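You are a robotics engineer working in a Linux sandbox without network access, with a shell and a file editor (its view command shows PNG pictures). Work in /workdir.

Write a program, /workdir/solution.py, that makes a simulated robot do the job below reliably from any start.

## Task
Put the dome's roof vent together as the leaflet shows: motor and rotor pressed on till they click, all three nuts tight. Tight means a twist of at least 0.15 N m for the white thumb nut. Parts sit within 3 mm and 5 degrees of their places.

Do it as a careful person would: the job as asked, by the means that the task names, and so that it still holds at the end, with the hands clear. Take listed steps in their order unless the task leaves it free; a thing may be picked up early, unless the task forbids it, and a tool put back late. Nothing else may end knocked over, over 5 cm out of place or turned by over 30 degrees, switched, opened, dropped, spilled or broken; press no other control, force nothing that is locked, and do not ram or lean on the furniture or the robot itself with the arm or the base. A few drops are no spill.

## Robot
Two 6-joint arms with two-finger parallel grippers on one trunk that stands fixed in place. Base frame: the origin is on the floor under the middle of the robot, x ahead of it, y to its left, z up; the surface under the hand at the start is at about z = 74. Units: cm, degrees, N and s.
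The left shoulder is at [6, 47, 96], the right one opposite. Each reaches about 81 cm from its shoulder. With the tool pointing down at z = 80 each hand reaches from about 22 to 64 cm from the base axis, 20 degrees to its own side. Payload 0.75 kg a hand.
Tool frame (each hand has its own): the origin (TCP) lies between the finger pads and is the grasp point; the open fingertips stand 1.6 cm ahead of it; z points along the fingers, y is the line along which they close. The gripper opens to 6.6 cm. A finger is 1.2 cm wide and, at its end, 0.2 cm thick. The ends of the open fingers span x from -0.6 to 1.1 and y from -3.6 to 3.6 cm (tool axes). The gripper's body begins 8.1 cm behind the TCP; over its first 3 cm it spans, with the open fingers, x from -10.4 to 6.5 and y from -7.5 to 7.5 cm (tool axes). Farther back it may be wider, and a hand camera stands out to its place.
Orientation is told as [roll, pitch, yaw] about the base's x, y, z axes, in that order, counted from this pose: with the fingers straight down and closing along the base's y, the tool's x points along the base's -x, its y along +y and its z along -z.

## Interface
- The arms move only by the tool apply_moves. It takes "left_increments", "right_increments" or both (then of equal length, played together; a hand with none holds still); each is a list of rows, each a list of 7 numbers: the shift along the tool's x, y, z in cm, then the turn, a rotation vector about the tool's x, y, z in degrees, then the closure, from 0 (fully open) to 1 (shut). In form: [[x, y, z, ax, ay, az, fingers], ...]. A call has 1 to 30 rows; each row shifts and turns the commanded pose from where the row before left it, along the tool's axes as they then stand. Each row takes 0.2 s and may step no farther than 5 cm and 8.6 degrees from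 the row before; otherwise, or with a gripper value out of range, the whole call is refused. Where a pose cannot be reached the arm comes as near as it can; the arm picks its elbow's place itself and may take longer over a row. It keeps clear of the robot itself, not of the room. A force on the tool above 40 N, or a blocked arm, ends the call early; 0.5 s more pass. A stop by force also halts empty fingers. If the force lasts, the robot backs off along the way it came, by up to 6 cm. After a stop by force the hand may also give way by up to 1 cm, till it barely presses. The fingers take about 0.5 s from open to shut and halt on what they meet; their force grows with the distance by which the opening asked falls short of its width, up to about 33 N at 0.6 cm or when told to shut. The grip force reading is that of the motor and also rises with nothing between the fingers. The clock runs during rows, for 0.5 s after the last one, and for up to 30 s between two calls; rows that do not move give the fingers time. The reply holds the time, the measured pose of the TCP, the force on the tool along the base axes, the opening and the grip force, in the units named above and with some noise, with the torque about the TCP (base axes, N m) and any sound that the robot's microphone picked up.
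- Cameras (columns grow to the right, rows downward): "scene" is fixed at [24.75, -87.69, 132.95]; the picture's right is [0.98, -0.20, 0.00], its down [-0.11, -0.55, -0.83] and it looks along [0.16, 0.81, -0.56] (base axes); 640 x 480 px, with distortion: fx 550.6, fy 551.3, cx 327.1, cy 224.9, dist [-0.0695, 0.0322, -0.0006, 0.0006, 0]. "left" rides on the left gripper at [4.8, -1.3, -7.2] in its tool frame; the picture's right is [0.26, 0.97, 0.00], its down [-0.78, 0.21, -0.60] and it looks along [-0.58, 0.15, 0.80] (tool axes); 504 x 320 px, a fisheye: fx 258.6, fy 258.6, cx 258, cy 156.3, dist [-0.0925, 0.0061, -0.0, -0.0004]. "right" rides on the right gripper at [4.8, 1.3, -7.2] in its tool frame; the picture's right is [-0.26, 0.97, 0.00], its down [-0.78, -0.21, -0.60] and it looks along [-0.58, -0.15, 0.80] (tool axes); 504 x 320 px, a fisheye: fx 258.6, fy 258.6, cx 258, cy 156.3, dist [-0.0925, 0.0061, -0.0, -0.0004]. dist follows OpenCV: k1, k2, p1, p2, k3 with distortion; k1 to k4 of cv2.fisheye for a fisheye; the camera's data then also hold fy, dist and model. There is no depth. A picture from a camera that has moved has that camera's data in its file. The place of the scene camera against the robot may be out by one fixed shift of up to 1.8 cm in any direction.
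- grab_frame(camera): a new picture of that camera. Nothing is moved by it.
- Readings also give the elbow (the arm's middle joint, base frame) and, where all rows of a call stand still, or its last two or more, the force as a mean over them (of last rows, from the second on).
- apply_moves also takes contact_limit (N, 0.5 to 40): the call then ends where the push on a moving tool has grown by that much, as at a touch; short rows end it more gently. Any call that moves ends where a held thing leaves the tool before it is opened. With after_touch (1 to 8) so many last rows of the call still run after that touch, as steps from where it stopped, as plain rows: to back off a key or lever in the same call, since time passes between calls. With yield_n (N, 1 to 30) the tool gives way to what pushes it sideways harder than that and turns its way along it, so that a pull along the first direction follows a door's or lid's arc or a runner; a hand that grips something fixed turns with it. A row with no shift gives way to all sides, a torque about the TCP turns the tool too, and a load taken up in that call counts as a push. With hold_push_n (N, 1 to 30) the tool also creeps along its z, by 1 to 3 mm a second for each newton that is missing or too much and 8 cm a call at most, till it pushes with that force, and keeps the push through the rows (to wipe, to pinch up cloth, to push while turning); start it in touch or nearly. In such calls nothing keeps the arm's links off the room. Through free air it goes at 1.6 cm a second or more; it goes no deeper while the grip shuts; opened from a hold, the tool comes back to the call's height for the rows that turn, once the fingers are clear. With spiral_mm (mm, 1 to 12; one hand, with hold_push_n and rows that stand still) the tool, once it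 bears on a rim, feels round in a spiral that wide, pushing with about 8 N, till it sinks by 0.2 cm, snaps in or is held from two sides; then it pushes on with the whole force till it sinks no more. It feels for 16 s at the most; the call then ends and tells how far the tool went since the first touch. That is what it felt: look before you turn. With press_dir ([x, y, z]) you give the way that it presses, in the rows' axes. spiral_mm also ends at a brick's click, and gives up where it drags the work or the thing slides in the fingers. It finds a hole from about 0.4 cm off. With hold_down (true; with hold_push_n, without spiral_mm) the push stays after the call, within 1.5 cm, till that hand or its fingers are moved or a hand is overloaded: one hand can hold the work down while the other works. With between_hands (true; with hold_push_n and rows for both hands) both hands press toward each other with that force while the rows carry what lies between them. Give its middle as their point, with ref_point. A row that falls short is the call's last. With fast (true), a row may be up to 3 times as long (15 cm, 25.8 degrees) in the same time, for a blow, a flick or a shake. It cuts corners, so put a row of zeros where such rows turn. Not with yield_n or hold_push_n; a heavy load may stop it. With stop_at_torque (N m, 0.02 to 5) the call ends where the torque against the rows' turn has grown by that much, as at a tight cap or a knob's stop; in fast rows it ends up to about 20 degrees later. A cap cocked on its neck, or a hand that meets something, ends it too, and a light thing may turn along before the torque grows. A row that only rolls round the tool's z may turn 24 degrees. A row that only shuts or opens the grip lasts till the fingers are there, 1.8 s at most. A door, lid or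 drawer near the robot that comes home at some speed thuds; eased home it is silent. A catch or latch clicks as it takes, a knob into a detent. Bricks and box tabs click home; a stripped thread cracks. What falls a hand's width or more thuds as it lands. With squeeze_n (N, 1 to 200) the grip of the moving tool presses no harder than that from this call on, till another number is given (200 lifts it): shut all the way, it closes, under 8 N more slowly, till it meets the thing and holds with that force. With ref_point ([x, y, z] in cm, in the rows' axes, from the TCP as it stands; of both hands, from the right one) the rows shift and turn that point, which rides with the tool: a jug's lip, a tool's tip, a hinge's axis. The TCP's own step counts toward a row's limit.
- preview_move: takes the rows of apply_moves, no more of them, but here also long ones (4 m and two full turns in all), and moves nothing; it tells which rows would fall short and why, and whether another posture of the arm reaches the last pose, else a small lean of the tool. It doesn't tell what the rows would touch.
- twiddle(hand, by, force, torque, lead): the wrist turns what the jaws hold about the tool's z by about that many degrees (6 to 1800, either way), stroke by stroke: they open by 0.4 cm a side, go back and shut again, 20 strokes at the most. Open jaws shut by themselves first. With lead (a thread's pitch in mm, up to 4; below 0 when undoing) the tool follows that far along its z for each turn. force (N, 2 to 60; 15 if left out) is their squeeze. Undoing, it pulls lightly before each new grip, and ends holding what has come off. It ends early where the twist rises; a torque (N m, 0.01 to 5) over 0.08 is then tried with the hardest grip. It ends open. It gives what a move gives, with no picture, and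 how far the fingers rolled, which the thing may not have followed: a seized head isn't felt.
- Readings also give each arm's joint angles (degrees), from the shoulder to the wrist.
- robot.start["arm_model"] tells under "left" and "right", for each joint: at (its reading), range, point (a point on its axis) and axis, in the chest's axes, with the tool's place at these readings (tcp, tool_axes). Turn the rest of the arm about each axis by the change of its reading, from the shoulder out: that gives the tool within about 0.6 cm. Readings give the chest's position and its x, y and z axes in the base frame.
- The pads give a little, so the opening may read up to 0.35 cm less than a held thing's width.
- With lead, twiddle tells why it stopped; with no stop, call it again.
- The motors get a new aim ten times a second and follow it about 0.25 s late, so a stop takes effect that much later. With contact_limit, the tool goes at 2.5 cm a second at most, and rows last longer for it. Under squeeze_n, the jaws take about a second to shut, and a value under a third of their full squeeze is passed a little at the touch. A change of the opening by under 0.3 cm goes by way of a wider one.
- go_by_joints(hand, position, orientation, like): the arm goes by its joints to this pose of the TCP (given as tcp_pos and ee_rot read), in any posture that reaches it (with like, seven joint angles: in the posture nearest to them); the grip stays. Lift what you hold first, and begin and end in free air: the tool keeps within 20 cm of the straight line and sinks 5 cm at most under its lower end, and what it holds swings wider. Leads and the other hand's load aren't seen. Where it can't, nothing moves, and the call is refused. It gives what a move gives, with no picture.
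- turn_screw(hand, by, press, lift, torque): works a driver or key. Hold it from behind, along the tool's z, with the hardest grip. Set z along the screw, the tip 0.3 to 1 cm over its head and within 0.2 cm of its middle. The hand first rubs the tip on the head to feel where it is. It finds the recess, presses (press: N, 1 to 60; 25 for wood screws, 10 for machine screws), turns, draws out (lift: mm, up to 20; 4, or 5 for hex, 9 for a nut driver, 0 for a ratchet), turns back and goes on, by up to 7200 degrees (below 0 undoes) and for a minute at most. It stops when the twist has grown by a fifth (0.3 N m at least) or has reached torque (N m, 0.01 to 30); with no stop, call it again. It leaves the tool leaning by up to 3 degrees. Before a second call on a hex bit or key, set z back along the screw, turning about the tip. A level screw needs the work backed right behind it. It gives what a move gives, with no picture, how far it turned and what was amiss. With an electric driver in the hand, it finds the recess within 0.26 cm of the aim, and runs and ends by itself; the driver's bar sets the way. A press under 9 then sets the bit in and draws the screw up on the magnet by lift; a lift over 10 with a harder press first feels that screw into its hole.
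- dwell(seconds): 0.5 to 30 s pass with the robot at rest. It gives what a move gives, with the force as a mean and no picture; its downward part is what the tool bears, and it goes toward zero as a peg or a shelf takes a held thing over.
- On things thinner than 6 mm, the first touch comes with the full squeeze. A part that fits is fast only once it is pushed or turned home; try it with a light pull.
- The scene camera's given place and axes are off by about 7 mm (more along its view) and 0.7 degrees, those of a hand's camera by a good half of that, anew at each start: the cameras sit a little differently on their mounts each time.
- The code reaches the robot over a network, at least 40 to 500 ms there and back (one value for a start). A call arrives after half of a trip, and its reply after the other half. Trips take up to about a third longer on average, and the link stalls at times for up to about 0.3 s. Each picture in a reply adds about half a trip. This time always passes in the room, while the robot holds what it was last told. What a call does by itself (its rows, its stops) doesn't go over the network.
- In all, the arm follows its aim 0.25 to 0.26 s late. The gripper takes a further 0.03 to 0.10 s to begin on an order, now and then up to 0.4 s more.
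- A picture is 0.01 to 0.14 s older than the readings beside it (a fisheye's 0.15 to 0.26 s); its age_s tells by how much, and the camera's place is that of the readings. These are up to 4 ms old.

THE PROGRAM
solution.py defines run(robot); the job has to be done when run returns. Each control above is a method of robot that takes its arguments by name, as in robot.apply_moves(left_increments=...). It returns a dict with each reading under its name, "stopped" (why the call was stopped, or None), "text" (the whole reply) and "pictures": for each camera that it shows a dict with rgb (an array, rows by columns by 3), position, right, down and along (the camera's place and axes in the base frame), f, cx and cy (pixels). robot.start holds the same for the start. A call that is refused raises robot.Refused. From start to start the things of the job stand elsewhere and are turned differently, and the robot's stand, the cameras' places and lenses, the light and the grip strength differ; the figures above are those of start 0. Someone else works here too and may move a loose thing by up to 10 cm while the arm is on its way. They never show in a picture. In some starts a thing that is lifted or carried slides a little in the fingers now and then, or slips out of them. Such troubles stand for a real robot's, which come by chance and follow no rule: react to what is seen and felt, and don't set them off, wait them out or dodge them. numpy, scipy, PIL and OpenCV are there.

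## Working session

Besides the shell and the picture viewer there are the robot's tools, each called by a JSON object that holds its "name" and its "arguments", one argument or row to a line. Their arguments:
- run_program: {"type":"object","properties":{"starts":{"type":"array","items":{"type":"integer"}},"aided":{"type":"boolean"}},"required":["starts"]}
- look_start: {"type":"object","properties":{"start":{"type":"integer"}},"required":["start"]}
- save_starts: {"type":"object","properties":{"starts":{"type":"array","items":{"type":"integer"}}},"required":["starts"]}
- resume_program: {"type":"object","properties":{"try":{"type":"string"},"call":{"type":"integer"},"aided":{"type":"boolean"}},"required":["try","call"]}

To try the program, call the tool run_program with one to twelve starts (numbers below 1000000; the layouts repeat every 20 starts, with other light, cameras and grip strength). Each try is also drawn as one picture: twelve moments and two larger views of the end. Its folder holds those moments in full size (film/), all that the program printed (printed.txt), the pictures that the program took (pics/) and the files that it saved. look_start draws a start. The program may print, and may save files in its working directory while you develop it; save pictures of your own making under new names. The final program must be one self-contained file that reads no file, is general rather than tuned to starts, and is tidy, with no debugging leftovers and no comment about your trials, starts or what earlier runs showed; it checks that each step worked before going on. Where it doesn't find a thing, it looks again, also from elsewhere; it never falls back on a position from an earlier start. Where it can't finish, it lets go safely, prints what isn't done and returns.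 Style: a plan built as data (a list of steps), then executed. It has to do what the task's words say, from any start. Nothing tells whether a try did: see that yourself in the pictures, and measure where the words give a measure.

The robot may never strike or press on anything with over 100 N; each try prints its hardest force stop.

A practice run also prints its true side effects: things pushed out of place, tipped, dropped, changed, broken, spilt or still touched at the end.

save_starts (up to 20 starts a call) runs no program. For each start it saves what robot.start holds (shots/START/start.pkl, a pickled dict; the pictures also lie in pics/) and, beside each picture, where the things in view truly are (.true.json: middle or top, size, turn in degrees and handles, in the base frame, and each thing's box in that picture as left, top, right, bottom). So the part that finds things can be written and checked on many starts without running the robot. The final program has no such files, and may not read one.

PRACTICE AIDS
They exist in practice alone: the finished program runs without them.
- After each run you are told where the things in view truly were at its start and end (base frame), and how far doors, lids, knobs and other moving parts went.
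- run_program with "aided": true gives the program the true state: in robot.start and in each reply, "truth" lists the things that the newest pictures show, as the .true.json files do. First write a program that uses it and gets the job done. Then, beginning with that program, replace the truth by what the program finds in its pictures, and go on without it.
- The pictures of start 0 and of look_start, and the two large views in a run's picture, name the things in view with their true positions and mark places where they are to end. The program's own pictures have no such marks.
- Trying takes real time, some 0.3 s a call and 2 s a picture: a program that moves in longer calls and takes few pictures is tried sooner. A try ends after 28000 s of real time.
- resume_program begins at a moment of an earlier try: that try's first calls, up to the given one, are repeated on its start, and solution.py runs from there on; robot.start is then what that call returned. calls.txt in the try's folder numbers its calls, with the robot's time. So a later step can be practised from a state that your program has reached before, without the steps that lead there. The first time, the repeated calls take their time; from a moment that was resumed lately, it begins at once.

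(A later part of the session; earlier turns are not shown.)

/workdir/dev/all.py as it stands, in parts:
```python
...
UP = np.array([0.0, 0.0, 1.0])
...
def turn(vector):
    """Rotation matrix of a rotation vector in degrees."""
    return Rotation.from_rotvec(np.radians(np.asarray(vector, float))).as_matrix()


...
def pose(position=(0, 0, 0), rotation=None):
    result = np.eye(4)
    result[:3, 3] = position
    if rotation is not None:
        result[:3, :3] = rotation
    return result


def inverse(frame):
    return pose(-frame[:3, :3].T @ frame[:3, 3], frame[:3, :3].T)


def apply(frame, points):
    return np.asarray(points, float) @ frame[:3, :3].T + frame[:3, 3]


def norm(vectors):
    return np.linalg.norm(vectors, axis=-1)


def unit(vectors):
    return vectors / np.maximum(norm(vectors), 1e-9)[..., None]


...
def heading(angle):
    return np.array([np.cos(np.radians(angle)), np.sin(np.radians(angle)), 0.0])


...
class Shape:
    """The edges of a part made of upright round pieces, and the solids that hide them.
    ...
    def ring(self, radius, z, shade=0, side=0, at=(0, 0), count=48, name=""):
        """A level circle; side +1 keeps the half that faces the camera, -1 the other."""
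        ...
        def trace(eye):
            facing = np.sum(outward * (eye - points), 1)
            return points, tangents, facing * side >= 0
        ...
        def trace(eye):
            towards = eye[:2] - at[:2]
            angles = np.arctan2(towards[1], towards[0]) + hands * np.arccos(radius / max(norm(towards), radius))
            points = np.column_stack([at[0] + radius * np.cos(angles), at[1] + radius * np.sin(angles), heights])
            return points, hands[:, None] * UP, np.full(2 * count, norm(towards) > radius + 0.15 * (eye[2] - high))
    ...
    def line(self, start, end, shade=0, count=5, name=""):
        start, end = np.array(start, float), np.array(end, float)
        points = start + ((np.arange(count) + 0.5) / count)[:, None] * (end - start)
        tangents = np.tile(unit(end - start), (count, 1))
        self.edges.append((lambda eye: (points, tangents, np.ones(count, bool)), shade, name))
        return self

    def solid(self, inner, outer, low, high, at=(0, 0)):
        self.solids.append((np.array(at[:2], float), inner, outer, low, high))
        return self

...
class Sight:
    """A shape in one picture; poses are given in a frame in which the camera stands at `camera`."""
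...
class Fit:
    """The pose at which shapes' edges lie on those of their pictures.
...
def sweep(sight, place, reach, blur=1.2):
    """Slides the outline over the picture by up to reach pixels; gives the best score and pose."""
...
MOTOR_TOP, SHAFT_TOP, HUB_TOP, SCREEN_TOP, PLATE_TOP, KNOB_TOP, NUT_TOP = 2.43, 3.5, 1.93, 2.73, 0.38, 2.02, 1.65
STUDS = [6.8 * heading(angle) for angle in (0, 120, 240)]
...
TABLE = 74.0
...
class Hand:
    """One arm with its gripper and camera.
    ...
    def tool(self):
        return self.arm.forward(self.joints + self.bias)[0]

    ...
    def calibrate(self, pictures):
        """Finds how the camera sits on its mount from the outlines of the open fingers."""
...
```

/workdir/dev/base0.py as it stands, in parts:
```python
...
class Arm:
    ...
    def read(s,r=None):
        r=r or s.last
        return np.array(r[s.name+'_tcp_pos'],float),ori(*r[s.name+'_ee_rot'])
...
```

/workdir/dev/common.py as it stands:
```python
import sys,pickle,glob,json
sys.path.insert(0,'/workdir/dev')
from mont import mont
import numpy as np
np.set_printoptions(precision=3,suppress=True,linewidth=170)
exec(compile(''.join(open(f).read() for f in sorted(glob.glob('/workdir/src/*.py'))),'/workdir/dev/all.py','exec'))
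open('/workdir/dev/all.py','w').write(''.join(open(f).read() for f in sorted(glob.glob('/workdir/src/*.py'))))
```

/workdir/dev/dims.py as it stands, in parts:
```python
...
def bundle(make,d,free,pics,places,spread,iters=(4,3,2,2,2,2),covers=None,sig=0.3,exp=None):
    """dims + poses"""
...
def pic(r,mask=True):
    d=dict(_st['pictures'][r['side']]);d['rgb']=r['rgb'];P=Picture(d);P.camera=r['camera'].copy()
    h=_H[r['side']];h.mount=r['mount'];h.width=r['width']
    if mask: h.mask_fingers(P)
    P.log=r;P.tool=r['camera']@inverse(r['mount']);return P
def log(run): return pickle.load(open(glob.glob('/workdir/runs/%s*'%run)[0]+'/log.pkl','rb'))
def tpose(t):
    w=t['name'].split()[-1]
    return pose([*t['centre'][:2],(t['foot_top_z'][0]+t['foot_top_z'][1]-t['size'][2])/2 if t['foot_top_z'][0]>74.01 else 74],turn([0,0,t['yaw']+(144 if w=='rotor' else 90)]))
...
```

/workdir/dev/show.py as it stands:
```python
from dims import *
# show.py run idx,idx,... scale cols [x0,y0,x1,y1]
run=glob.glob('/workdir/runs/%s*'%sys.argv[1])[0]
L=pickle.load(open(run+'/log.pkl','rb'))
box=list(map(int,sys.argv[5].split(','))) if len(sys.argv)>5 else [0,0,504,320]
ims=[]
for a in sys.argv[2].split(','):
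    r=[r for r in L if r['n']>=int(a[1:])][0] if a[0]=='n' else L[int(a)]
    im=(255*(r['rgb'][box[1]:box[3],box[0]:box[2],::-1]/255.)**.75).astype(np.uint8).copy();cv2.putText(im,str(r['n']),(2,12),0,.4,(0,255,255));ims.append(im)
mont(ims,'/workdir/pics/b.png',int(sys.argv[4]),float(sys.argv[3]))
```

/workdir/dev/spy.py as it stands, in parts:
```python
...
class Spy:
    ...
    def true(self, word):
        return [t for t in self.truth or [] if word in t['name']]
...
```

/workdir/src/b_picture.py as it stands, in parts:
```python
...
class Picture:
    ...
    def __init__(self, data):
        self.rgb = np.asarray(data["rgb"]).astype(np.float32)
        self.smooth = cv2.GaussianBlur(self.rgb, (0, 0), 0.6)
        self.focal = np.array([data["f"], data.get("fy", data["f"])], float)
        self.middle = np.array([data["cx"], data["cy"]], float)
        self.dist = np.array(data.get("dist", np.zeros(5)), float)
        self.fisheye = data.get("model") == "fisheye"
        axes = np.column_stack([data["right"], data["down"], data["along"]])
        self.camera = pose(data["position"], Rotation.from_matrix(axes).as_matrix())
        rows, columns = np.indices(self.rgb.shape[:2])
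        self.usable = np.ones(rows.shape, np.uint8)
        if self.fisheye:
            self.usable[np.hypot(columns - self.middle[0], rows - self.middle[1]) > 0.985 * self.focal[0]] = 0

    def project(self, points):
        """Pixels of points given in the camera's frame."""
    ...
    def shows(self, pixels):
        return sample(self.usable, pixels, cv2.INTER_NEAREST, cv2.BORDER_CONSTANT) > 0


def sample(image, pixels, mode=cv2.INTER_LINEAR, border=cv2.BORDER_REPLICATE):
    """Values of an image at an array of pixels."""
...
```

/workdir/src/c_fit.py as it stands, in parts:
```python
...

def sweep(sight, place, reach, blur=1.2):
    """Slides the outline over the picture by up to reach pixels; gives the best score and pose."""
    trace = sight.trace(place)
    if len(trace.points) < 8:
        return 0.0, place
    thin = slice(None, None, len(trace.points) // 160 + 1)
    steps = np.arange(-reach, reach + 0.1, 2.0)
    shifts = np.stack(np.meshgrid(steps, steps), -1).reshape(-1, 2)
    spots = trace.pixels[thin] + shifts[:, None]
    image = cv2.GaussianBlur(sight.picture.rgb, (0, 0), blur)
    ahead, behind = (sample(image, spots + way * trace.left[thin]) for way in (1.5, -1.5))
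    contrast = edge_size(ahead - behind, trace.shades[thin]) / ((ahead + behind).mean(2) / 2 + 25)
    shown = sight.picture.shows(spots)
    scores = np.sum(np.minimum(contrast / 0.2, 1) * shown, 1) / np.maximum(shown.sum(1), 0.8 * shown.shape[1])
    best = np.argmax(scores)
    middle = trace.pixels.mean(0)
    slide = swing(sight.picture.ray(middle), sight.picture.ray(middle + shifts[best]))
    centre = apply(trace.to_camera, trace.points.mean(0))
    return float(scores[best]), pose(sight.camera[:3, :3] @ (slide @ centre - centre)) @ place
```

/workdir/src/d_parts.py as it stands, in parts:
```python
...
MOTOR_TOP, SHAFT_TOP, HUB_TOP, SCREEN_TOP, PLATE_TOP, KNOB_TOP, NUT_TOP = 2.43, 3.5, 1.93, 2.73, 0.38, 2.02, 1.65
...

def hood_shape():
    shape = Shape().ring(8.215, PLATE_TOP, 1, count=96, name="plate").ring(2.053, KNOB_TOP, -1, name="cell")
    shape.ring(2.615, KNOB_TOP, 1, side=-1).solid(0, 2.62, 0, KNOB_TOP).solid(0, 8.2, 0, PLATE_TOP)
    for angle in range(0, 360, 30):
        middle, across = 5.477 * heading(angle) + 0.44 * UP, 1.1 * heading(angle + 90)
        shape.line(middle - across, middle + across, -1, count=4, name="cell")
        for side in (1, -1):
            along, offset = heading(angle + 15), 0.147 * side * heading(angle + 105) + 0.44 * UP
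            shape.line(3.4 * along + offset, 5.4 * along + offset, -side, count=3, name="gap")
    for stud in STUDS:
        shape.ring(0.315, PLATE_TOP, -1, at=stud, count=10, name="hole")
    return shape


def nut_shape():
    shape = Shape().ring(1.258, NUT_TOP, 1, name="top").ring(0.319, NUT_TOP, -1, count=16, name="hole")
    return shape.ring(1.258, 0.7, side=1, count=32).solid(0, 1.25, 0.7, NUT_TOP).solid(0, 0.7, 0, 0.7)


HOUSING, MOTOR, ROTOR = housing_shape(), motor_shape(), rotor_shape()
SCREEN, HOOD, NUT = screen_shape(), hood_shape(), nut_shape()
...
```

{"name": "run_program", "arguments": {
  "starts": [22,25,26,28,31,34],
  "aided": true
}}

```text
start 22: the program ran to its end; ended at 12 s after 13 calls; force stops 0; side effects: none; picture: runs/021_start22/film.png
truly, at the start (base frame, cm): vent housing middle [47.8, -12.7, 77.8], turned -93.0 degrees; insect screen middle [52.7, -32.2, 75.4], turned -90.0 degrees; solar hood middle [50.7, 5.8, 75.0], turned -90.0 degrees; fan motor middle [28.5, -20.3, 75.7], turned -94.0 degrees; fan rotor middle [39.4, -36.2, 75.0], turned -76.0 degrees; white thumb nut middle [35.6, 9.3, 74.8], turned -68.0 degrees; white thumb nut middle [30.3, 2.8, 74.8], turned -95.0 degrees; white thumb nut middle [31.7, -6.0, 74.8], turned -105.0 degrees; brass post middle [35.7, -59.2, 79.8], turned -90.0 degrees; brass post middle [40.7, -59.2, 79.8], turned -90.0 degrees; green mosaic pane middle [54.7, -52.9, 79.4], turned 0.0 degrees; yellow mosaic pane middle [54.7, -56.5, 79.4], turned 0.0 degrees; vent leaflet middle [72.0, -31.2, 87.3], turned -90.0 degrees; brass post middle [35.7, -64.2, 79.8], turned -90.0 degrees; brass post middle [40.7, -64.2, 79.8], turned -90.0 degrees
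truly, at the end (base frame, cm): vent housing middle [47.8, -12.7, 77.8], turned -93.0 degrees; insect screen middle [52.7, -32.2, 75.4], turned -90.0 degrees; solar hood middle [50.7, 5.8, 75.0], turned -90.0 degrees; fan motor middle [28.5, -20.3, 75.7], turned -94.0 degrees; fan rotor middle [39.4, -36.2, 75.0], turned -76.0 degrees; white thumb nut middle [35.6, 9.3, 74.8], turned -68.0 degrees; white thumb nut middle [30.3, 2.8, 74.8], turned -95.0 degrees; white thumb nut middle [31.7, -6.0, 74.8], turned -105.0 degrees; brass post middle [35.7, -59.2, 79.8], turned -90.0 degrees; brass post middle [40.7, -59.2, 79.8], turned -90.0 degrees; brass post middle [35.7, -64.2, 79.8], turned -90.0 degrees; brass post middle [40.7, -64.2, 79.8], turned -90.0 degrees; green mosaic pane middle [54.7, -52.9, 79.4], turned 0.0 degrees; post holder middle [38.2, -64.2, 74.9], turned -90.0 degrees; yellow mosaic pane middle [54.7, -56.5, 79.4], turned 0.0 degrees; brass post middle [35.7, -69.2, 79.8], turned -90.0 degrees
truly, parts that move: dome door turns from 0 (shut) to 95 (open) degrees: 0 at the start, 0 to 0 on the way, 0 at the end
[47.67 30.83 64.35 -0.56 84.97 17.63]
[ 26.64 -18.6  128.15   0.26  69.61  11.39]

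start 25: the program ran to its end; ended at 12 s after 13 calls; force stops 0; side effects: none; picture: runs/021_start25/film.png
truly, at the start (base frame, cm): vent housing middle [48.2, -14.2, 77.8], turned -90.0 degrees; insect screen middle [49.5, -37.4, 75.4], turned -85.0 degrees; solar hood middle [50.7, 5.8, 75.0], turned -90.0 degrees; fan motor middle [32.5, -20.8, 75.7], turned -87.0 degrees; fan rotor middle [36.7, -31.1, 75.0], turned -90.0 degrees; white thumb nut middle [34.9, 10.4, 74.8], turned -89.0 degrees; white thumb nut middle [33.9, 1.8, 74.8], turned -63.0 degrees; white thumb nut middle [36.0, -4.2, 74.8], turned -86.0 degrees; brass post middle [35.7, -59.2, 79.8], turned -90.0 degrees; brass post middle [40.7, -59.2, 79.8], turned -90.0 degrees; green mosaic pane middle [54.7, -52.9, 79.4], turned 0.0 degrees; vent leaflet middle [72.0, -31.2, 87.3], turned -90.0 degrees; yellow mosaic pane middle [54.7, -56.5, 79.4], turned 0.0 degrees; brass post middle [35.7, -64.2, 79.8], turned -90.0 degrees; brass post middle [40.7, -64.2, 79.8], turned -90.0 degrees
truly, at the end (base frame, cm): vent housing middle [48.2, -14.2, 77.8], turned -90.0 degrees; insect screen middle [49.5, -37.4, 75.4], turned -85.0 degrees; solar hood middle [50.7, 5.8, 75.0], turned -90.0 degrees; fan motor middle [32.5, -20.8, 75.7], turned -87.0 degrees; fan rotor middle [36.7, -31.1, 75.0], turned -90.0 degrees; white thumb nut middle [34.9, 10.4, 74.8], turned -89.0 degrees; white thumb nut middle [33.9, 1.8, 74.8], turned -63.0 degrees; white thumb nut middle [36.0, -4.2, 74.8], turned -86.0 degrees; brass post middle [35.7, -59.2, 79.8], turned -90.0 degrees; brass post middle [40.7, -59.2, 79.8], turned -90.0 degrees; brass post middle [35.7, -64.2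, 79.8], turned -90.0 degrees; brass post middle [40.7, -64.2, 79.8], turned -90.0 degrees; green mosaic pane middle [54.7, -52.9, 79.4], turned 0.0 degrees; post holder middle [38.2, -64.2, 74.9], turned -90.0 degrees; brass post middle [35.7, -69.2, 79.8], turned -90.0 degrees; yellow mosaic pane middle [54.7, -56.5, 79.4], turned 0.0 degrees
truly, parts that move: dome door turns from 0 (shut) to 95 (open) degrees: 0 at the start, 0 to 0 on the way, 0 at the end
[47.38 30.33 64.77 -0.3  85.02 17.45]
[ 26.44 -18.47 128.25   0.6   69.77  11.25]

start 26: the program ran to its end; ended at 13 s after 13 calls; force stops 0; side effects: none; picture: runs/021_start26/film.png
truly, at the start (base frame, cm): vent housing middle [47.9, -13.3, 77.8], turned -91.0 degrees; insect screen middle [52.5, -34.7, 75.4], turned -96.0 degrees; solar hood middle [50.7, 5.8, 75.0], turned -90.0 degrees; fan motor middle [32.5, -20.1, 75.7], turned -115.0 degrees; fan rotor middle [34.2, -33.6, 75.0], turned -87.0 degrees; white thumb nut middle [36.2, 9.0, 74.8], turned -73.0 degrees; white thumb nut middle [32.0, 1.5, 74.8], turned -118.0 degrees; white thumb nut middle [28.9, -16.0, 74.8], turned -94.0 degrees; brass post middle [35.7, -59.2, 79.8], turned -90.0 degrees
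truly, at the end (base frame, cm): vent housing middle [47.9, -13.3, 77.8], turned -91.0 degrees; insect screen middle [52.5, -34.7, 75.4], turned -96.0 degrees; solar hood middle [50.7, 5.8, 75.0], turned -90.0 degrees; fan motor middle [32.5, -20.1, 75.7], turned -115.0 degrees; fan rotor middle [34.2, -33.6, 75.0], turned -87.0 degrees; white thumb nut middle [36.2, 9.0, 74.8], turned -73.0 degrees; white thumb nut middle [32.0, 1.5, 74.8], turned -118.0 degrees; white thumb nut middle [28.9, -16.0, 74.8], turned -94.0 degrees; brass post middle [35.7, -59.2, 79.8], turned -90.0 degrees; brass post middle [40.7, -59.2, 79.8], turned -90.0 degrees; brass post middle [35.7, -64.2, 79.8], turned -90.0 degrees; brass post middle [40.7, -64.2, 79.8], turned -90.0 degrees; green mosaic pane middle [54.7, -52.9, 79.4], turned 0.0 degrees; post holder middle [38.2, -64.2, 74.9], turned -90.0 degrees; brass post middle [35.7, -69.2, 79.8], turned -90.0 degrees; yellow mosaic pane middle [54.7, -56.5, 79.4], turned 0.0 degrees
truly, parts that move: dome door turns from 0 (shut) to 95 (open) degrees: 0 at the start, 0 to 0 on the way, 0 at the end
[47.56 30.74 64.2  -0.45 85.3  17.94]
[ 26.61 -18.87 128.3    0.39  69.64  11.35]

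start 28: the program ran to its end; ended at 13 s after 13 calls; force stops 0; side effects: none; picture: runs/021_start28/film.png
truly, at the start (base frame, cm): vent housing middle [47.9, -13.0, 77.8], turned -86.0 degrees; insect screen middle [50.3, -36.7, 75.4], turned -94.0 degrees; solar hood middle [50.7, 5.8, 75.0], turned -90.0 degrees; fan motor middle [28.2, -17.8, 75.7], turned -121.0 degrees; fan rotor middle [34.0, -28.4, 75.0], turned -79.0 degrees; white thumb nut middle [37.3, 13.5, 74.8], turned -113.0 degrees; white thumb nut middle [31.2, 1.3, 74.8], turned -75.0 degrees; white thumb nut middle [28.6, -6.3, 74.8], turned -116.0 degrees; green mosaic pane middle [54.7, -52.9, 79.4], turned 0.0 degrees; vent leaflet middle [72.0, -31.2, 87.3], turned -90.0 degrees; brass post middle [35.7, -59.2, 79.8], turned -90.0 degrees; brass post middle [40.7, -59.2, 79.8], turned -90.0 degrees; yellow mosaic pane middle [54.7, -56.5, 79.4], turned 0.0 degrees
truly, at the end (base frame, cm): vent housing middle [47.9, -13.0, 77.8], turned -86.0 degrees; insect screen middle [50.3, -36.7, 75.4], turned -94.0 degrees; solar hood middle [50.7, 5.8, 75.0], turned -90.0 degrees; fan motor middle [28.2, -17.8, 75.7], turned -121.0 degrees; fan rotor middle [34.0, -28.4, 75.0], turned -79.0 degrees; white thumb nut middle [37.3, 13.5, 74.8], turned -113.0 degrees; white thumb nut middle [31.2, 1.3, 74.8], turned -75.0 degrees; white thumb nut middle [28.6, -6.3, 74.8], turned -116.0 degrees; brass post middle [35.7, -59.2, 79.8], turned -90.0 degrees; brass post middle [40.7, -59.2, 79.8], turned -90.0 degrees; brass post middle [35.7, -64.2, 79.8], turned -90.0 degrees; brass post middle [40.7, -64.2, 79.8], turned -90.0 degrees; green mosaic pane middle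 [54.7, -52.9, 79.4], turned 0.0 degrees; post holder middle [38.2, -64.2, 74.9], turned -90.0 degrees; brass post middle [35.7, -69.2, 79.8], turned -90.0 degrees; yellow mosaic pane middle [54.7, -56.5, 79.4], turned 0.0 degrees
truly, parts that move: dome door turns from 0 (shut) to 95 (open) degrees: 0 at the start, 0 to 0 on the way, 0 at the end
[47.55 30.46 64.77 -0.62 84.98 17.72]
[ 26.24 -18.55 128.48   0.66  69.52  10.94]

start 31: the program ran to its end; ended at 13 s after 13 calls; force stops 0; side effects: none; picture: runs/021_start31/film.png
truly, at the start (base frame, cm): vent housing middle [49.2, -13.1, 77.8], turned -90.0 degrees; insect screen middle [50.4, -36.2, 75.4], turned -82.0 degrees; solar hood middle [50.7, 5.8, 75.0], turned -90.0 degrees; fan motor middle [29.4, -21.7, 75.7], turned -56.0 degrees; fan rotor middle [34.0, -30.4, 75.0], turned -87.0 degrees; white thumb nut middle [32.7, 9.7, 74.8], turned -98.0 degrees; white thumb nut middle [28.4, 0.5, 74.8], turned -92.0 degrees; white thumb nut middle [38.4, -2.9, 74.8], turned -113.0 degrees; green mosaic pane middle [54.7, -52.9, 79.4], turned 0.0 degrees; brass post middle [40.7, -59.2, 79.8], turned -90.0 degrees; brass post middle [35.7, -59.2, 79.8], turned -90.0 degrees; yellow mosaic pane middle [54.7, -56.5, 79.4], turned 0.0 degrees; vent leaflet middle [72.0, -31.2, 87.3], turned -90.0 degrees; purple mosaic pane middle [54.7, -60.1, 79.4], turned 0.0 degrees; brass post middle [40.7, -64.2, 79.8], turned -90.0 degrees; brass post middle [35.7, -64.2, 79.8], turned -90.0 degrees
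truly, at the end (base frame, cm): vent housing middle [49.2, -13.1, 77.8], turned -90.0 degrees; insect screen middle [50.4, -36.2, 75.4], turned -82.0 degrees; solar hood middle [50.7, 5.8, 75.0], turned -90.0 degrees; fan motor middle [29.4, -21.7, 75.7], turned -56.0 degrees; fan rotor middle [34.0, -30.4, 75.0], turned -87.0 degrees; white thumb nut middle [32.7, 9.7, 74.8], turned -98.0 degrees; white thumb nut middle [28.4, 0.5, 74.8], turned -92.0 degrees; white thumb nut middle [38.4, -2.9, 74.8], turned -113.0 degrees; brass post middle [35.7, -59.2, 79.8], turned -90.0 degrees; brass post middle [40.7, -59.2, 79.8], turned -90.0 degrees; brass post middle [35.7, -64.2, 79.8], turned -90.0 degrees; brass post middle [40.7, -64.2, 79.8], turned -90.0 degrees; green mosaic pane middle [54.7, -52.9, 79.4], turned 0.0 degrees; post holder middle [38.2, -64.2, 74.9], turned -90.0 degrees; yellow mosaic pane middle [54.7, -56.5, 79.4], turned 0.0 degrees; brass post middle [35.7, -69.2, 79.8], turned -90.0 degrees
truly, parts that move: dome door turns from 0 (shut) to 95 (open) degrees: 0 at the start, 0 to 0 on the way, 0 at the end
[47.54 30.38 64.99  0.04 84.73 17.67]
[ 26.19 -18.58 128.09  -0.13  69.8   10.96]

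start 34: the program ran to its end; ended at 14 s after 13 calls; force stops 0; side effects: none; picture: runs/021_start34/film.png
truly, at the start (base frame, cm): vent housing middle [48.2, -14.2, 77.8], turned -90.0 degrees; insect screen middle [53.2, -34.1, 75.4], turned -89.0 degrees; solar hood middle [50.7, 5.8, 75.0], turned -90.0 degrees; fan motor middle [29.5, -11.5, 75.7], turned -65.0 degrees; fan rotor middle [35.7, -31.8, 75.0], turned -97.0 degrees; white thumb nut middle [30.9, 10.2, 74.8], turned -59.0 degrees; white thumb nut middle [30.3, 3.6, 74.8], turned -110.0 degrees; white thumb nut middle [35.6, -2.0, 74.8], turned -77.0 degrees; vent leaflet middle [72.0, -31.2, 87.3], turned -90.0 degrees; green mosaic pane middle [54.7, -52.9, 79.4], turned 0.0 degrees; brass post middle [40.7, -59.2, 79.8], turned -90.0 degrees; brass post middle [35.7, -59.2, 79.8], turned -90.0 degrees; yellow mosaic pane middle [54.7, -56.5, 79.4], turned 0.0 degrees; purple mosaic pane middle [54.7, -60.1, 79.4], turned 0.0 degrees; brass post middle [40.7, -64.2, 79.8], turned -90.0 degrees; brass post middle [35.7, -64.2, 79.8], turned -90.0 degrees
truly, at the end (base frame, cm): vent housing middle [48.2, -14.2, 77.8], turned -90.0 degrees; insect screen middle [53.2, -34.1, 75.4], turned -89.0 degrees; solar hood middle [50.7, 5.8, 75.0], turned -90.0 degrees; fan motor middle [29.5, -11.5, 75.7], turned -65.0 degrees; fan rotor middle [35.7, -31.8, 75.0], turned -97.0 degrees; white thumb nut middle [30.9, 10.2, 74.8], turned -59.0 degrees; white thumb nut middle [30.3, 3.6, 74.8], turned -110.0 degrees; white thumb nut middle [35.6, -2.0, 74.8], turned -77.0 degrees; brass post middle [35.7, -59.2, 79.8], turned -90.0 degrees; brass post middle [40.7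, -59.2, 79.8], turned -90.0 degrees; brass post middle [35.7, -64.2, 79.8], turned -90.0 degrees; brass post middle [40.7, -64.2, 79.8], turned -90.0 degrees; green mosaic pane middle [54.7, -52.9, 79.4], turned 0.0 degrees; post holder middle [38.2, -64.2, 74.9], turned -90.0 degrees; brass post middle [35.7, -69.2, 79.8], turned -90.0 degrees; yellow mosaic pane middle [54.7, -56.5, 79.4], turned 0.0 degrees
truly, parts that move: dome door turns from 0 (shut) to 95 (open) degrees: 0 at the start, 0 to 0 on the way, 0 at the end
[47.09 30.57 64.15 -0.3  84.99 17.28]
[ 26.47 -18.55 128.51   0.36  69.34  11.36]
```

```bash
cd /workdir/dev; cat ../runs/021_start22/out.txt; python3 show.py 021_start25 0,1,2,3,4,5 1.25 3
```

```text
True [ 4.44  1.12 -6.8 ]
True [ 4.85 -0.99 -7.34]
[ 47.36  -2.69 104.42  -0.42  78.11  32.5 ]
[62.02 21.99 76.73 -0.3  81.43 32.01]
[26.49  5.46 98.43  0.46 76.26 11.06]
[47.67 30.83 64.35 -0.56 84.97 17.63]
[ 26.64 -18.6  128.15   0.26  69.61  11.39]
```

View /workdir/pics/b.png

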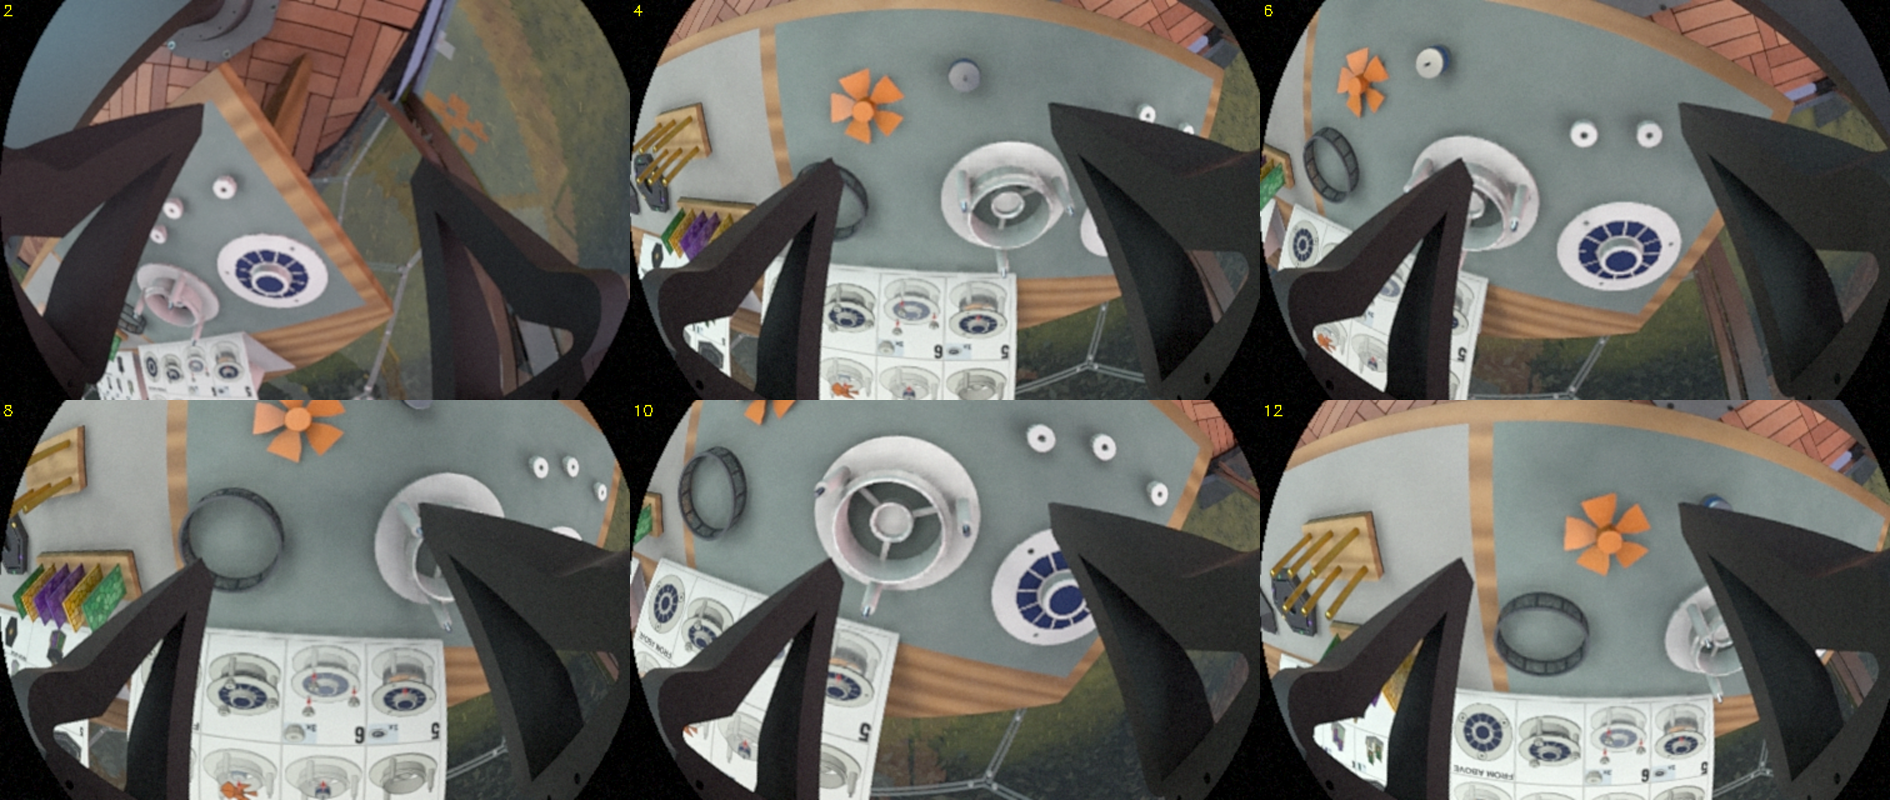

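```bash
cd /workdir/dev; cat t8.py; cat > t10.py <<'E'
from dims import *
def make(d):
    shape = Shape().ring(8.215, d['pz'], 1, count=96, name="plate").ring(d['cr'], d['kz'], -1, name="cell")
    shape.solid(0, 2.66, 0, KNOB_TOP).solid(0, 8.2, 0, .3)
    for angle in range(0, 360, 30):
        for r,h,sh,c in ((d['ro'],1.1,-1,4),(d['ri'],.5,1,2)):
            middle, across = r * heading(angle) + d['cz'] * UP, h * heading(angle + 90)
            shape.line(middle - across, middle + across, sh, count=c, name="cell")
        for side in (1, -1):
            along, offset = heading(angle + 15), d['g'] * side * heading(angle + 105) + d['cz'] * UP
            shape.line(3.4 * along + offset, 5.4 * along + offset, -side, count=3, name="gap")
    for stud in STUDS:
        shape.ring(d['hr'], d['pz'], -1, at=stud*d['hd']/6.8, count=10, name="hole")
    return shape
d=dict(pz=.38,cr=2.053,kz=2.02,ro=5.477,ri=2.95,cz=.44,g=.1,hr=.315,hd=6.8)
pics=[];places=[]
for run in ('011_start1','011_start2','013','015','021_start22','021_start25','021_start26','021_start28'):
    for r in log(run):
        if 'rgb' not in r: continue
        T=[t for t in r['truth'] if 'hood' in t['name']]
        if not T or T[0]['tilt']>3: continue
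        P=pic(r);g=tpose(T[0]);S=Sight(P,make(d))
        if len(S.trace(g).points)<120 or norm(P.camera[:3,3]-g[:3,3])>45: continue
        f=max((Fit([S],sweep(S,g@pose([0,0,z],turn([0,0,y])),40)[1],[1,1,1,4,4,4],(8,6,4,3,2,2)) for z in(-.7,0,.7) for y in(-4,4)),key=lambda f:f.score)
        if f.score>.7: pics.append(P);places.append(f.place)
dist=np.array([norm(P.camera[:3,3]-g[:3,3]) for P,g in zip(pics,places)]);print(dist.round())
for lo,hi in((0,13),(13,25),(25,50)):
    I=[i for i in range(len(pics)) if lo<dist[i]<=hi][:30]
    e=bundle(make,dict(d),['cr','kz','ro','ri','g','hr','hd','cz'],[pics[i] for i in I],[places[i] for i in I],[1,1,1,4,4,4],iters=(3,2,2,2))
E
python3 t10.py
```

```text
from dims import *
L=log('013_start1');ims=[]
for i in (4,6):
    P=pic(L[i]);t=[t for t in L[i]['truth'] if 'hood' in t['name']][0];S=Sight(P,HOOD)
    f=Fit([S],sweep(S,tpose(t),24)[1],[1,1,1,5,5,5],(12,9,7,5,4,3,2,2));print(f.score,desc(f.place),[(n,round(f.share(n),2)) for n in ('plate','cell','gap','hole','')])
    ims.append(draw(S,f.place,3.6)[:700])
mont(ims,'/workdir/pics/b.png',1,1)
print({k:v for k,v in _st['pictures']['right'].items() if k!='rgb'}) if 0 else None
import dims;print({k:v for k,v in dims._st['pictures']['right'].items() if k!='rgb'})
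[42. 44. 34. 36. 28. 29. 25. 23. 22. 18. 24. 25. 23. 28. 41. 39. 44. 34. 29. 25. 24. 23. 19. 25. 25. 27. 27. 32. 15. 15. 12. 11. 10. 10. 11. 23. 11. 11. 11. 11. 11. 13.
 23. 19. 15. 15. 12. 11. 10. 10. 16. 15. 12. 11. 10. 10. 10. 10. 23. 10. 10. 10. 23. 10. 23. 10. 23. 10. 23. 13. 23. 13. 23. 13. 23. 43. 37. 43. 37. 42. 37. 44. 38.]
{'cr': (2.09, 0.003), 'kz': (2.017, 0.005), 'ro': (5.471, 0.005), 'ri': (3.024, 0.003), 'g': (0.083, 0.002), 'hr': (0.347, 0.011), 'hd': (6.847, 0.017), 'cz': (0.434, 0.006)} [0.93 0.92 0.91 0.91 0.89 0.89 0.89 0.89 0.9  0.9  0.93 0.92 0.91 0.91 0.92 0.92 0.9  0.91 0.86 0.85 0.86 0.86 0.86 0.87 0.88 0.88]
{'cr': (2.076, 0.003), 'kz': (2.023, 0.005), 'ro': (5.483, 0.005), 'ri': (3.034, 0.005), 'g': (0.119, 0.003), 'hr': (0.332, 0.005), 'hd': (6.815, 0.007), 'cz': (0.438, 0.004)} [0.93 0.92 0.92 0.94 0.94 0.91 0.94 0.95 0.94 0.94 0.96 0.93 0.93 0.73 0.87 0.76 0.89 0.94 0.93 0.93 0.93 0.71 0.72 0.71 0.71 0.74 0.82 0.74 0.81 0.74]
{'cr': (2.028, 0.006), 'kz': (2.011, 0.009), 'ro': (5.468, 0.007), 'ri': (3.051, 0.01), 'g': (0.185, 0.005), 'hr': (0.313, 0.007), 'hd': (6.804, 0.011), 'cz': (0.431, 0.007)} [0.9  0.76 0.94 0.92 0.92 0.96 0.97 0.94 0.77 0.77 0.77 0.97 0.92 0.95 0.95 0.93 0.96 0.95 0.98 0.95 0.98 0.96 0.97 0.96 0.97]
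```

```bash
cd /workdir; python3 - <<'E'
s=open('src/d_parts.py').read()
a=s.index('def hood_shape');b=s.index('def nut_shape')
s=s[:a]+'''def hood_shape():
    shape = Shape().ring(8.215, PLATE_TOP, 1, count=96, name="plate").ring(2.08, KNOB_TOP, -1)
    shape.solid(0, 2.66, 0, KNOB_TOP).solid(0, 8.2, 0, PLATE_TOP)
    for angle in range(0, 360, 30):
        for radius, half, shade, count in ((5.475, 1.1, -1, 4), (3.03, 0.5, 1, 2)):
            middle, across = radius * heading(angle) + 0.435 * UP, half * heading(angle + 90)
            shape.line(middle - across, middle + across, shade, count)
        for side in (1, -1):
            along, offset = heading(angle + 15), 0.1 * side * heading(angle + 105) + 0.435 * UP
            shape.line(3.4 * along + offset, 5.4 * along + offset, -side, count=3)
    for stud in STUDS:
        shape.ring(0.33, PLATE_TOP, -1, at=stud, count=12, name="hole")
    return shape


'''+s[b:]
open('src/d_parts.py','w').write(s)
s=open('src/b_picture.py').read()
s=s.replace('''        self.smooth = cv2.GaussianBlur(self.rgb, (0, 0), 0.6)
''','''        self.smooth, self.blurred = (cv2.GaussianBlur(self.rgb, (0, 0), width) for width in (0.6, 1.2))
''')
open('src/b_picture.py','w').write(s)
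s=open('src/c_fit.py').read()
s=s.replace('def sweep(sight, place, reach, blur=1.2):','def sweep(sight, place, reach):').replace('''    image = cv2.GaussianBlur(sight.picture.rgb, (0, 0), blur)
    ahead, behind = (sample(image, spots''','''    ahead, behind = (sample(sight.picture.blurred, spots''')
open('src/c_fit.py','w').write(s)
E
cd dev; cat > data.py <<'E'
from dims import *
import dims,os
def survey_set():
    if os.path.exists('/tmp/sv.pkl'): return pickle.load(open('/tmp/sv.pkl','rb'))
    out=[]
    for run in sorted(glob.glob('/workdir/runs/021*')):
        for r in pickle.load(open(run+'/log.pkl','rb')):
            if 'rgb' in r: r['tag']=run[-2:]+'/%d'%r['n'];out.append(r)
    for n in range(20):
        class R: start=pickle.load(open('/workdir/shots/%d/start.pkl'%n,'rb'))
        for s in('left','right'):
            h=Hand(R,s);h.calibrate([R.start['pictures'][s]])
            out.append(dict(side=s,rgb=R.start['pictures'][s]['rgb'],camera=h.tool@h.mount,mount=h.mount,width=h.width,truth=json.load(open('/workdir/shots/%d/pics/000_%s.true.json'%(n,s)))['things'],tag='%d%s'%(n,s[0]),n=0))
    pickle.dump(out,open('/tmp/sv.pkl','wb'));return out
E
cat > t11.py <<'E'
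from data import *
import time
CELL=.2
BENCH=np.stack(np.meshgrid(np.arange(18,68,CELL),np.arange(-54,26,CELL),[TABLE]),-1)[:,:,0]
def hints(picture,radius,z,blur,count=6):
    pixels=picture.project(apply(inverse(picture.camera),BENCH+z*UP))
    flat=cv2.GaussianBlur(np.log(sample(picture.smooth,pixels)+25),(0,0),blur/CELL)
    down,across=np.gradient(flat*blur/CELL,axis=(0,1))
    slope=across+1j*down
    field=(slope**2).sum(2)/((np.abs(slope)**2).sum(2)+3*.015**2)*picture.shows(pixels)
    size=int(1.5*radius/CELL)+2;offsets=CELL*np.arange(-size,size+1);offsets=offsets+1j*offsets[:,None]
    ring=np.exp(-.5*((np.abs(offsets)-radius)/(.08+.025*radius))**2)
    kernel=ring*np.exp(2j*np.angle(offsets))/ring.sum()
    score=cv2.filter2D(field.real,-1,kernel.real,borderType=0)+cv2.filter2D(field.imag,-1,kernel.imag,borderType=0)
    out=[]
    for _ in range(count):
        i=np.unravel_index(score.argmax(),score.shape);out.append((score[i],BENCH[i]))
        score[norm(BENCH-BENCH[i])<max(2,.5*radius)]=-1
    return out
M=dict(housing=(HOUSING,8.2,.7,.15),hood=(HOOD,8.2,.38,.15),screen=(SCREEN,5.4,1.4,.3),rotor=(ROTOR,4.2,.5,.9),motor=(MOTOR,1.5,2.4,.12),nut=(NUT,1.26,1.65,.12))
D=survey_set()
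for w,(sh,*m) in M.items():
    res=[];t0=time.time()
    for r in D:
        P=pic(r);H=None
        for t in r['truth']:
            if w in t['name']:
                g=tpose(t);px=P.project(apply(inverse(P.camera)@g,[m[0]*heading(a)+m[1]*UP for a in range(0,360,10)]));vis=P.shows(px).mean()
                if vis<.6: continue
                H=H or hints(P,*m)
                k=[i for i,(s,p) in enumerate(H) if norm(p-g[:3,3])<3.5]
                res.append((k[0] if k else 9,round(float(H[k[0]][0]),2) if k else 0,r['tag'],round(vis,1)))
    print(w,len(res),np.bincount([a[0] for a in res]),np.percentile([a[1] for a in res],[0,10,50,90]),[a for a in res if a[0]>(3 if w=='nut' else 1)],time.time()-t0)
E
python3 t11.py
```

```text
housing 47 [26 18  2  0  0  0  0  0  0  1] [0.    0.402 0.56  0.668] [(9, 0, '26/2', np.float64(0.8)), (2, 0.37, '28/6', np.float64(0.7)), (2, 0.42, '10r', np.float64(0.7))] 2.0996129512786865
hood 47 [38  5  0  0  0  1  0  0  0  3] [0.    0.438 0.76  0.87 ] [(9, 0, '26/2', np.float64(1.0)), (9, 0, '0r', np.float64(0.6)), (9, 0, '8r', np.float64(0.7)), (5, 0.25, '15r', np.float64(0.9))] 1.9881172180175781
screen 49 [29 13  1  2  1  0  0  0  0  3] [0.    0.514 0.82  0.89 ] [(3, 0.52, '22/2', np.float64(0.6)), (4, 0.49, '22/4', np.float64(0.7)), (9, 0, '26/2', np.float64(0.7)), (9, 0, '28/6', np.float64(1.0)), (9, 0, '28/10', np.float64(1.0)), (2, 0.53, '2l', np.float64(0.7)), (3, 0.48, '4r', np.float64(1.0))] 2.099973201751709
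rotor 43 [ 6 12  8  3  2  1  0  0  0 11] [0.   0.   0.77 0.82] [(9, 0, '22/6', np.float64(1.0)), (9, 0, '22/8', np.float64(1.0)), (9, 0, '22/10', np.float64(0.7)), (3, 0.81, '25/6', np.float64(1.0)), (5, 0.52, '25/8', np.float64(0.6)), (2, 0.8, '26/6', np.float64(1.0)), (9, 0, '28/6', np.float64(1.0)), (2, 0.72, '28/12', np.float64(0.9)), (2, 0.83, '31/6', np.float64(1.0)), (3, 0.74, '34/6', np.float64(1.0)), (2, 0.69, '34/12', np.float64(1.0)), (9, 0, '0l', np.float64(0.6)), (4, 0.68, '0r', np.float64(0.9)), (9, 0, '1r', np.float64(0.6)), (2, 0.79, '3r', np.float64(1.0)), (9, 0, '4l', np.float64(1.0)), (3, 0.68, '5l', np.float64(0.9)), (9, 0, '7l', np.float64(0.6)), (2, 0.82, '10l', np.float64(1.0)), (4, 0.58, '13r', np.float64(0.8)), (9, 0, '15l', np.float64(0.7)), (9, 0, '16r', np.float64(0.8)), (2, 0.81, '17l', np.float64(1.0)), (9, 0, '17r', np.float64(0.6)), (2, 0.77, '18r', np.float64(1.0))] 1.8800296783447266
motor 26 [17  3  2  2  1  0  0  0  0  1] [0.    0.645 0.905 0.965] [(3, 0.66, '22/6', np.float64(1.0)), (2, 0.8, '26/4', np.float64(1.0)), (3, 0.69, '28/4', np.float64(1.0)), (2, 0.7, '34/4', np.float64(1.0)), (9, 0, '9r', np.float64(0.9)), (4, 0.7, '17l', np.float64(1.0))] 1.3551270961761475
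nut 128 [59 37 13  0  1  1  0  0  0 17] [0.   0.   0.96 0.97] [(5, 0.64, '22/10', np.float64(0.6)), (9, 0, '22/12', np.float64(1.0)), (9, 0, '25/4', np.float64(1.0)), (9, 0, '25/4', np.float64(1.0)), (9, 0, '25/8', np.float64(0.9)), (9, 0, '26/6', np.float64(0.8)), (9, 0, '26/10', np.float64(0.9)), (9, 0, '28/8', np.float64(1.0)), (9, 0, '28/8', np.float64(1.0)), (9, 0, '28/10', np.float64(0.8)), (9, 0, '28/12', np.float64(1.0)), (4, 0.74, '34/6', np.float64(0.9)), (9, 0, '34/12', np.float64(0.6)), (9, 0, '2r', np.float64(0.6)), (9, 0, '9l', np.float64(0.9)), (9, 0, '16l', np.float64(1.0)), (9, 0, '16r', np.float64(1.0)), (9, 0, '18r', np.float64(0.7)), (9, 0, '18r', np.float64(0.9))] 2.7864227294921875
```

```bash
cd /workdir/dev; cat > t11.py <<'E'
from data import *
import time
CELL=.2
BENCH=np.stack(np.meshgrid(np.arange(18,68,CELL),np.arange(-54,26,CELL),[TABLE]),-1)[:,:,0]
def hints(picture,radius,z,blur,tint,order,faint,count=6):
    pixels=picture.project(apply(inverse(picture.camera),BENCH+z*UP))
    flat=cv2.GaussianBlur(np.log(sample(picture.smooth,pixels)+25)@tint,(0,0),blur/CELL)
    down,across=np.gradient(flat*blur/CELL)
    slope=across+1j*down
    field=(slope/np.hypot(np.abs(slope),faint))**order*picture.shows(pixels)
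    size=int(1.5*radius/CELL)+2;offsets=CELL*np.arange(-size,size+1);offsets=offsets+1j*offsets[:,None]
    ring=np.exp(-.5*((np.abs(offsets)-radius)/(.08+.025*radius))**2)
    kernel=ring*np.exp(order*1j*np.angle(-offsets))/ring.sum()
    score=cv2.filter2D(field.real,-1,kernel.real,borderType=0)+cv2.filter2D(field.imag,-1,kernel.imag,borderType=0)
    out=[]
    for _ in range(count):
        i=np.unravel_index(score.argmax(),score.shape);out.append((score[i],BENCH[i]))
        score[norm(BENCH-BENCH[i])<max(2,.5*radius)]=-1
    return out
W=np.ones(3)/3;O=np.array([1,0,-1.])
M=dict(housing=(HOUSING,8.2,.7,.2,W,1,.03),hood=(HOOD,5.5,.44,.3,-O,1,.05),screen=(SCREEN,5.4,1.4,.3,W,2,.03),rotor=(ROTOR,4.2,.5,.9,O,1,.15),motor=(MOTOR,1.5,2.4,.12,W,2,.015),nut=(NUT,1.26,1.65,.12,W,1,.03))
D=survey_set()
for w,(sh,*m) in M.items():
    res=[];t0=time.time()
    for r in D:
        P=pic(r);H=None
        for t in r['truth']:
            if w in t['name']:
                g=tpose(t);px=P.project(apply(inverse(P.camera)@g,[(m[0]+1)*heading(a)+m[1]*UP for a in range(0,360,10)]));vis=P.shows(px).mean()
                if vis<.7: continue
                H=H or hints(P,*m);c=P.camera[:3,3]
                k=[i for i,(s,p) in enumerate(H) if norm(unit(p-c)-unit(g[:3,3]-c))<.11]
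                res.append((k[0] if k else 9,round(float(H[k[0]][0]),2) if k else 0,r['tag'],round(float(vis),1),int(norm(c-g[:3,3]))))
    print(w,len(res),np.bincount([a[0] for a in res]),np.percentile([a[1] for a in res],[0,10,50,90]),[a for a in res if a[0]>(3 if w=='nut' else 1)],time.time()-t0)
E
python3 t11.py
```

```text
housing 37 [23 14] [0.3   0.394 0.57  0.686] [] 1.6696650981903076
hood 41 [41] [0.48 0.57 0.82 0.88] [] 1.848679542541504
screen 44 [30 13  1] [0.58  0.643 0.77  0.847] [(2, 0.71, '12r', 1.0, 41)] 2.0517942905426025
rotor 34 [34] [0.59  0.803 0.85  0.86 ] [] 1.5776293277740479
motor 22 [14  2  3  1  2] [0.57  0.662 0.925 0.96 ] [(3, 0.66, '22/6', 1.0, 32), (2, 0.78, '26/4', 1.0, 33), (4, 0.68, '28/4', 1.0, 34), (2, 0.7, '34/4', 1.0, 35), (2, 0.76, '34/12', 1.0, 39), (4, 0.69, '17l', 1.0, 48)] 1.2172906398773193
nut 107 [59 35 10  1  0  0  0  0  0  2] [0.   0.91 0.96 0.97] [(9, 0, '25/4', 0.7, 47), (9, 0, '25/4', 0.8, 41)] 2.506577730178833
```

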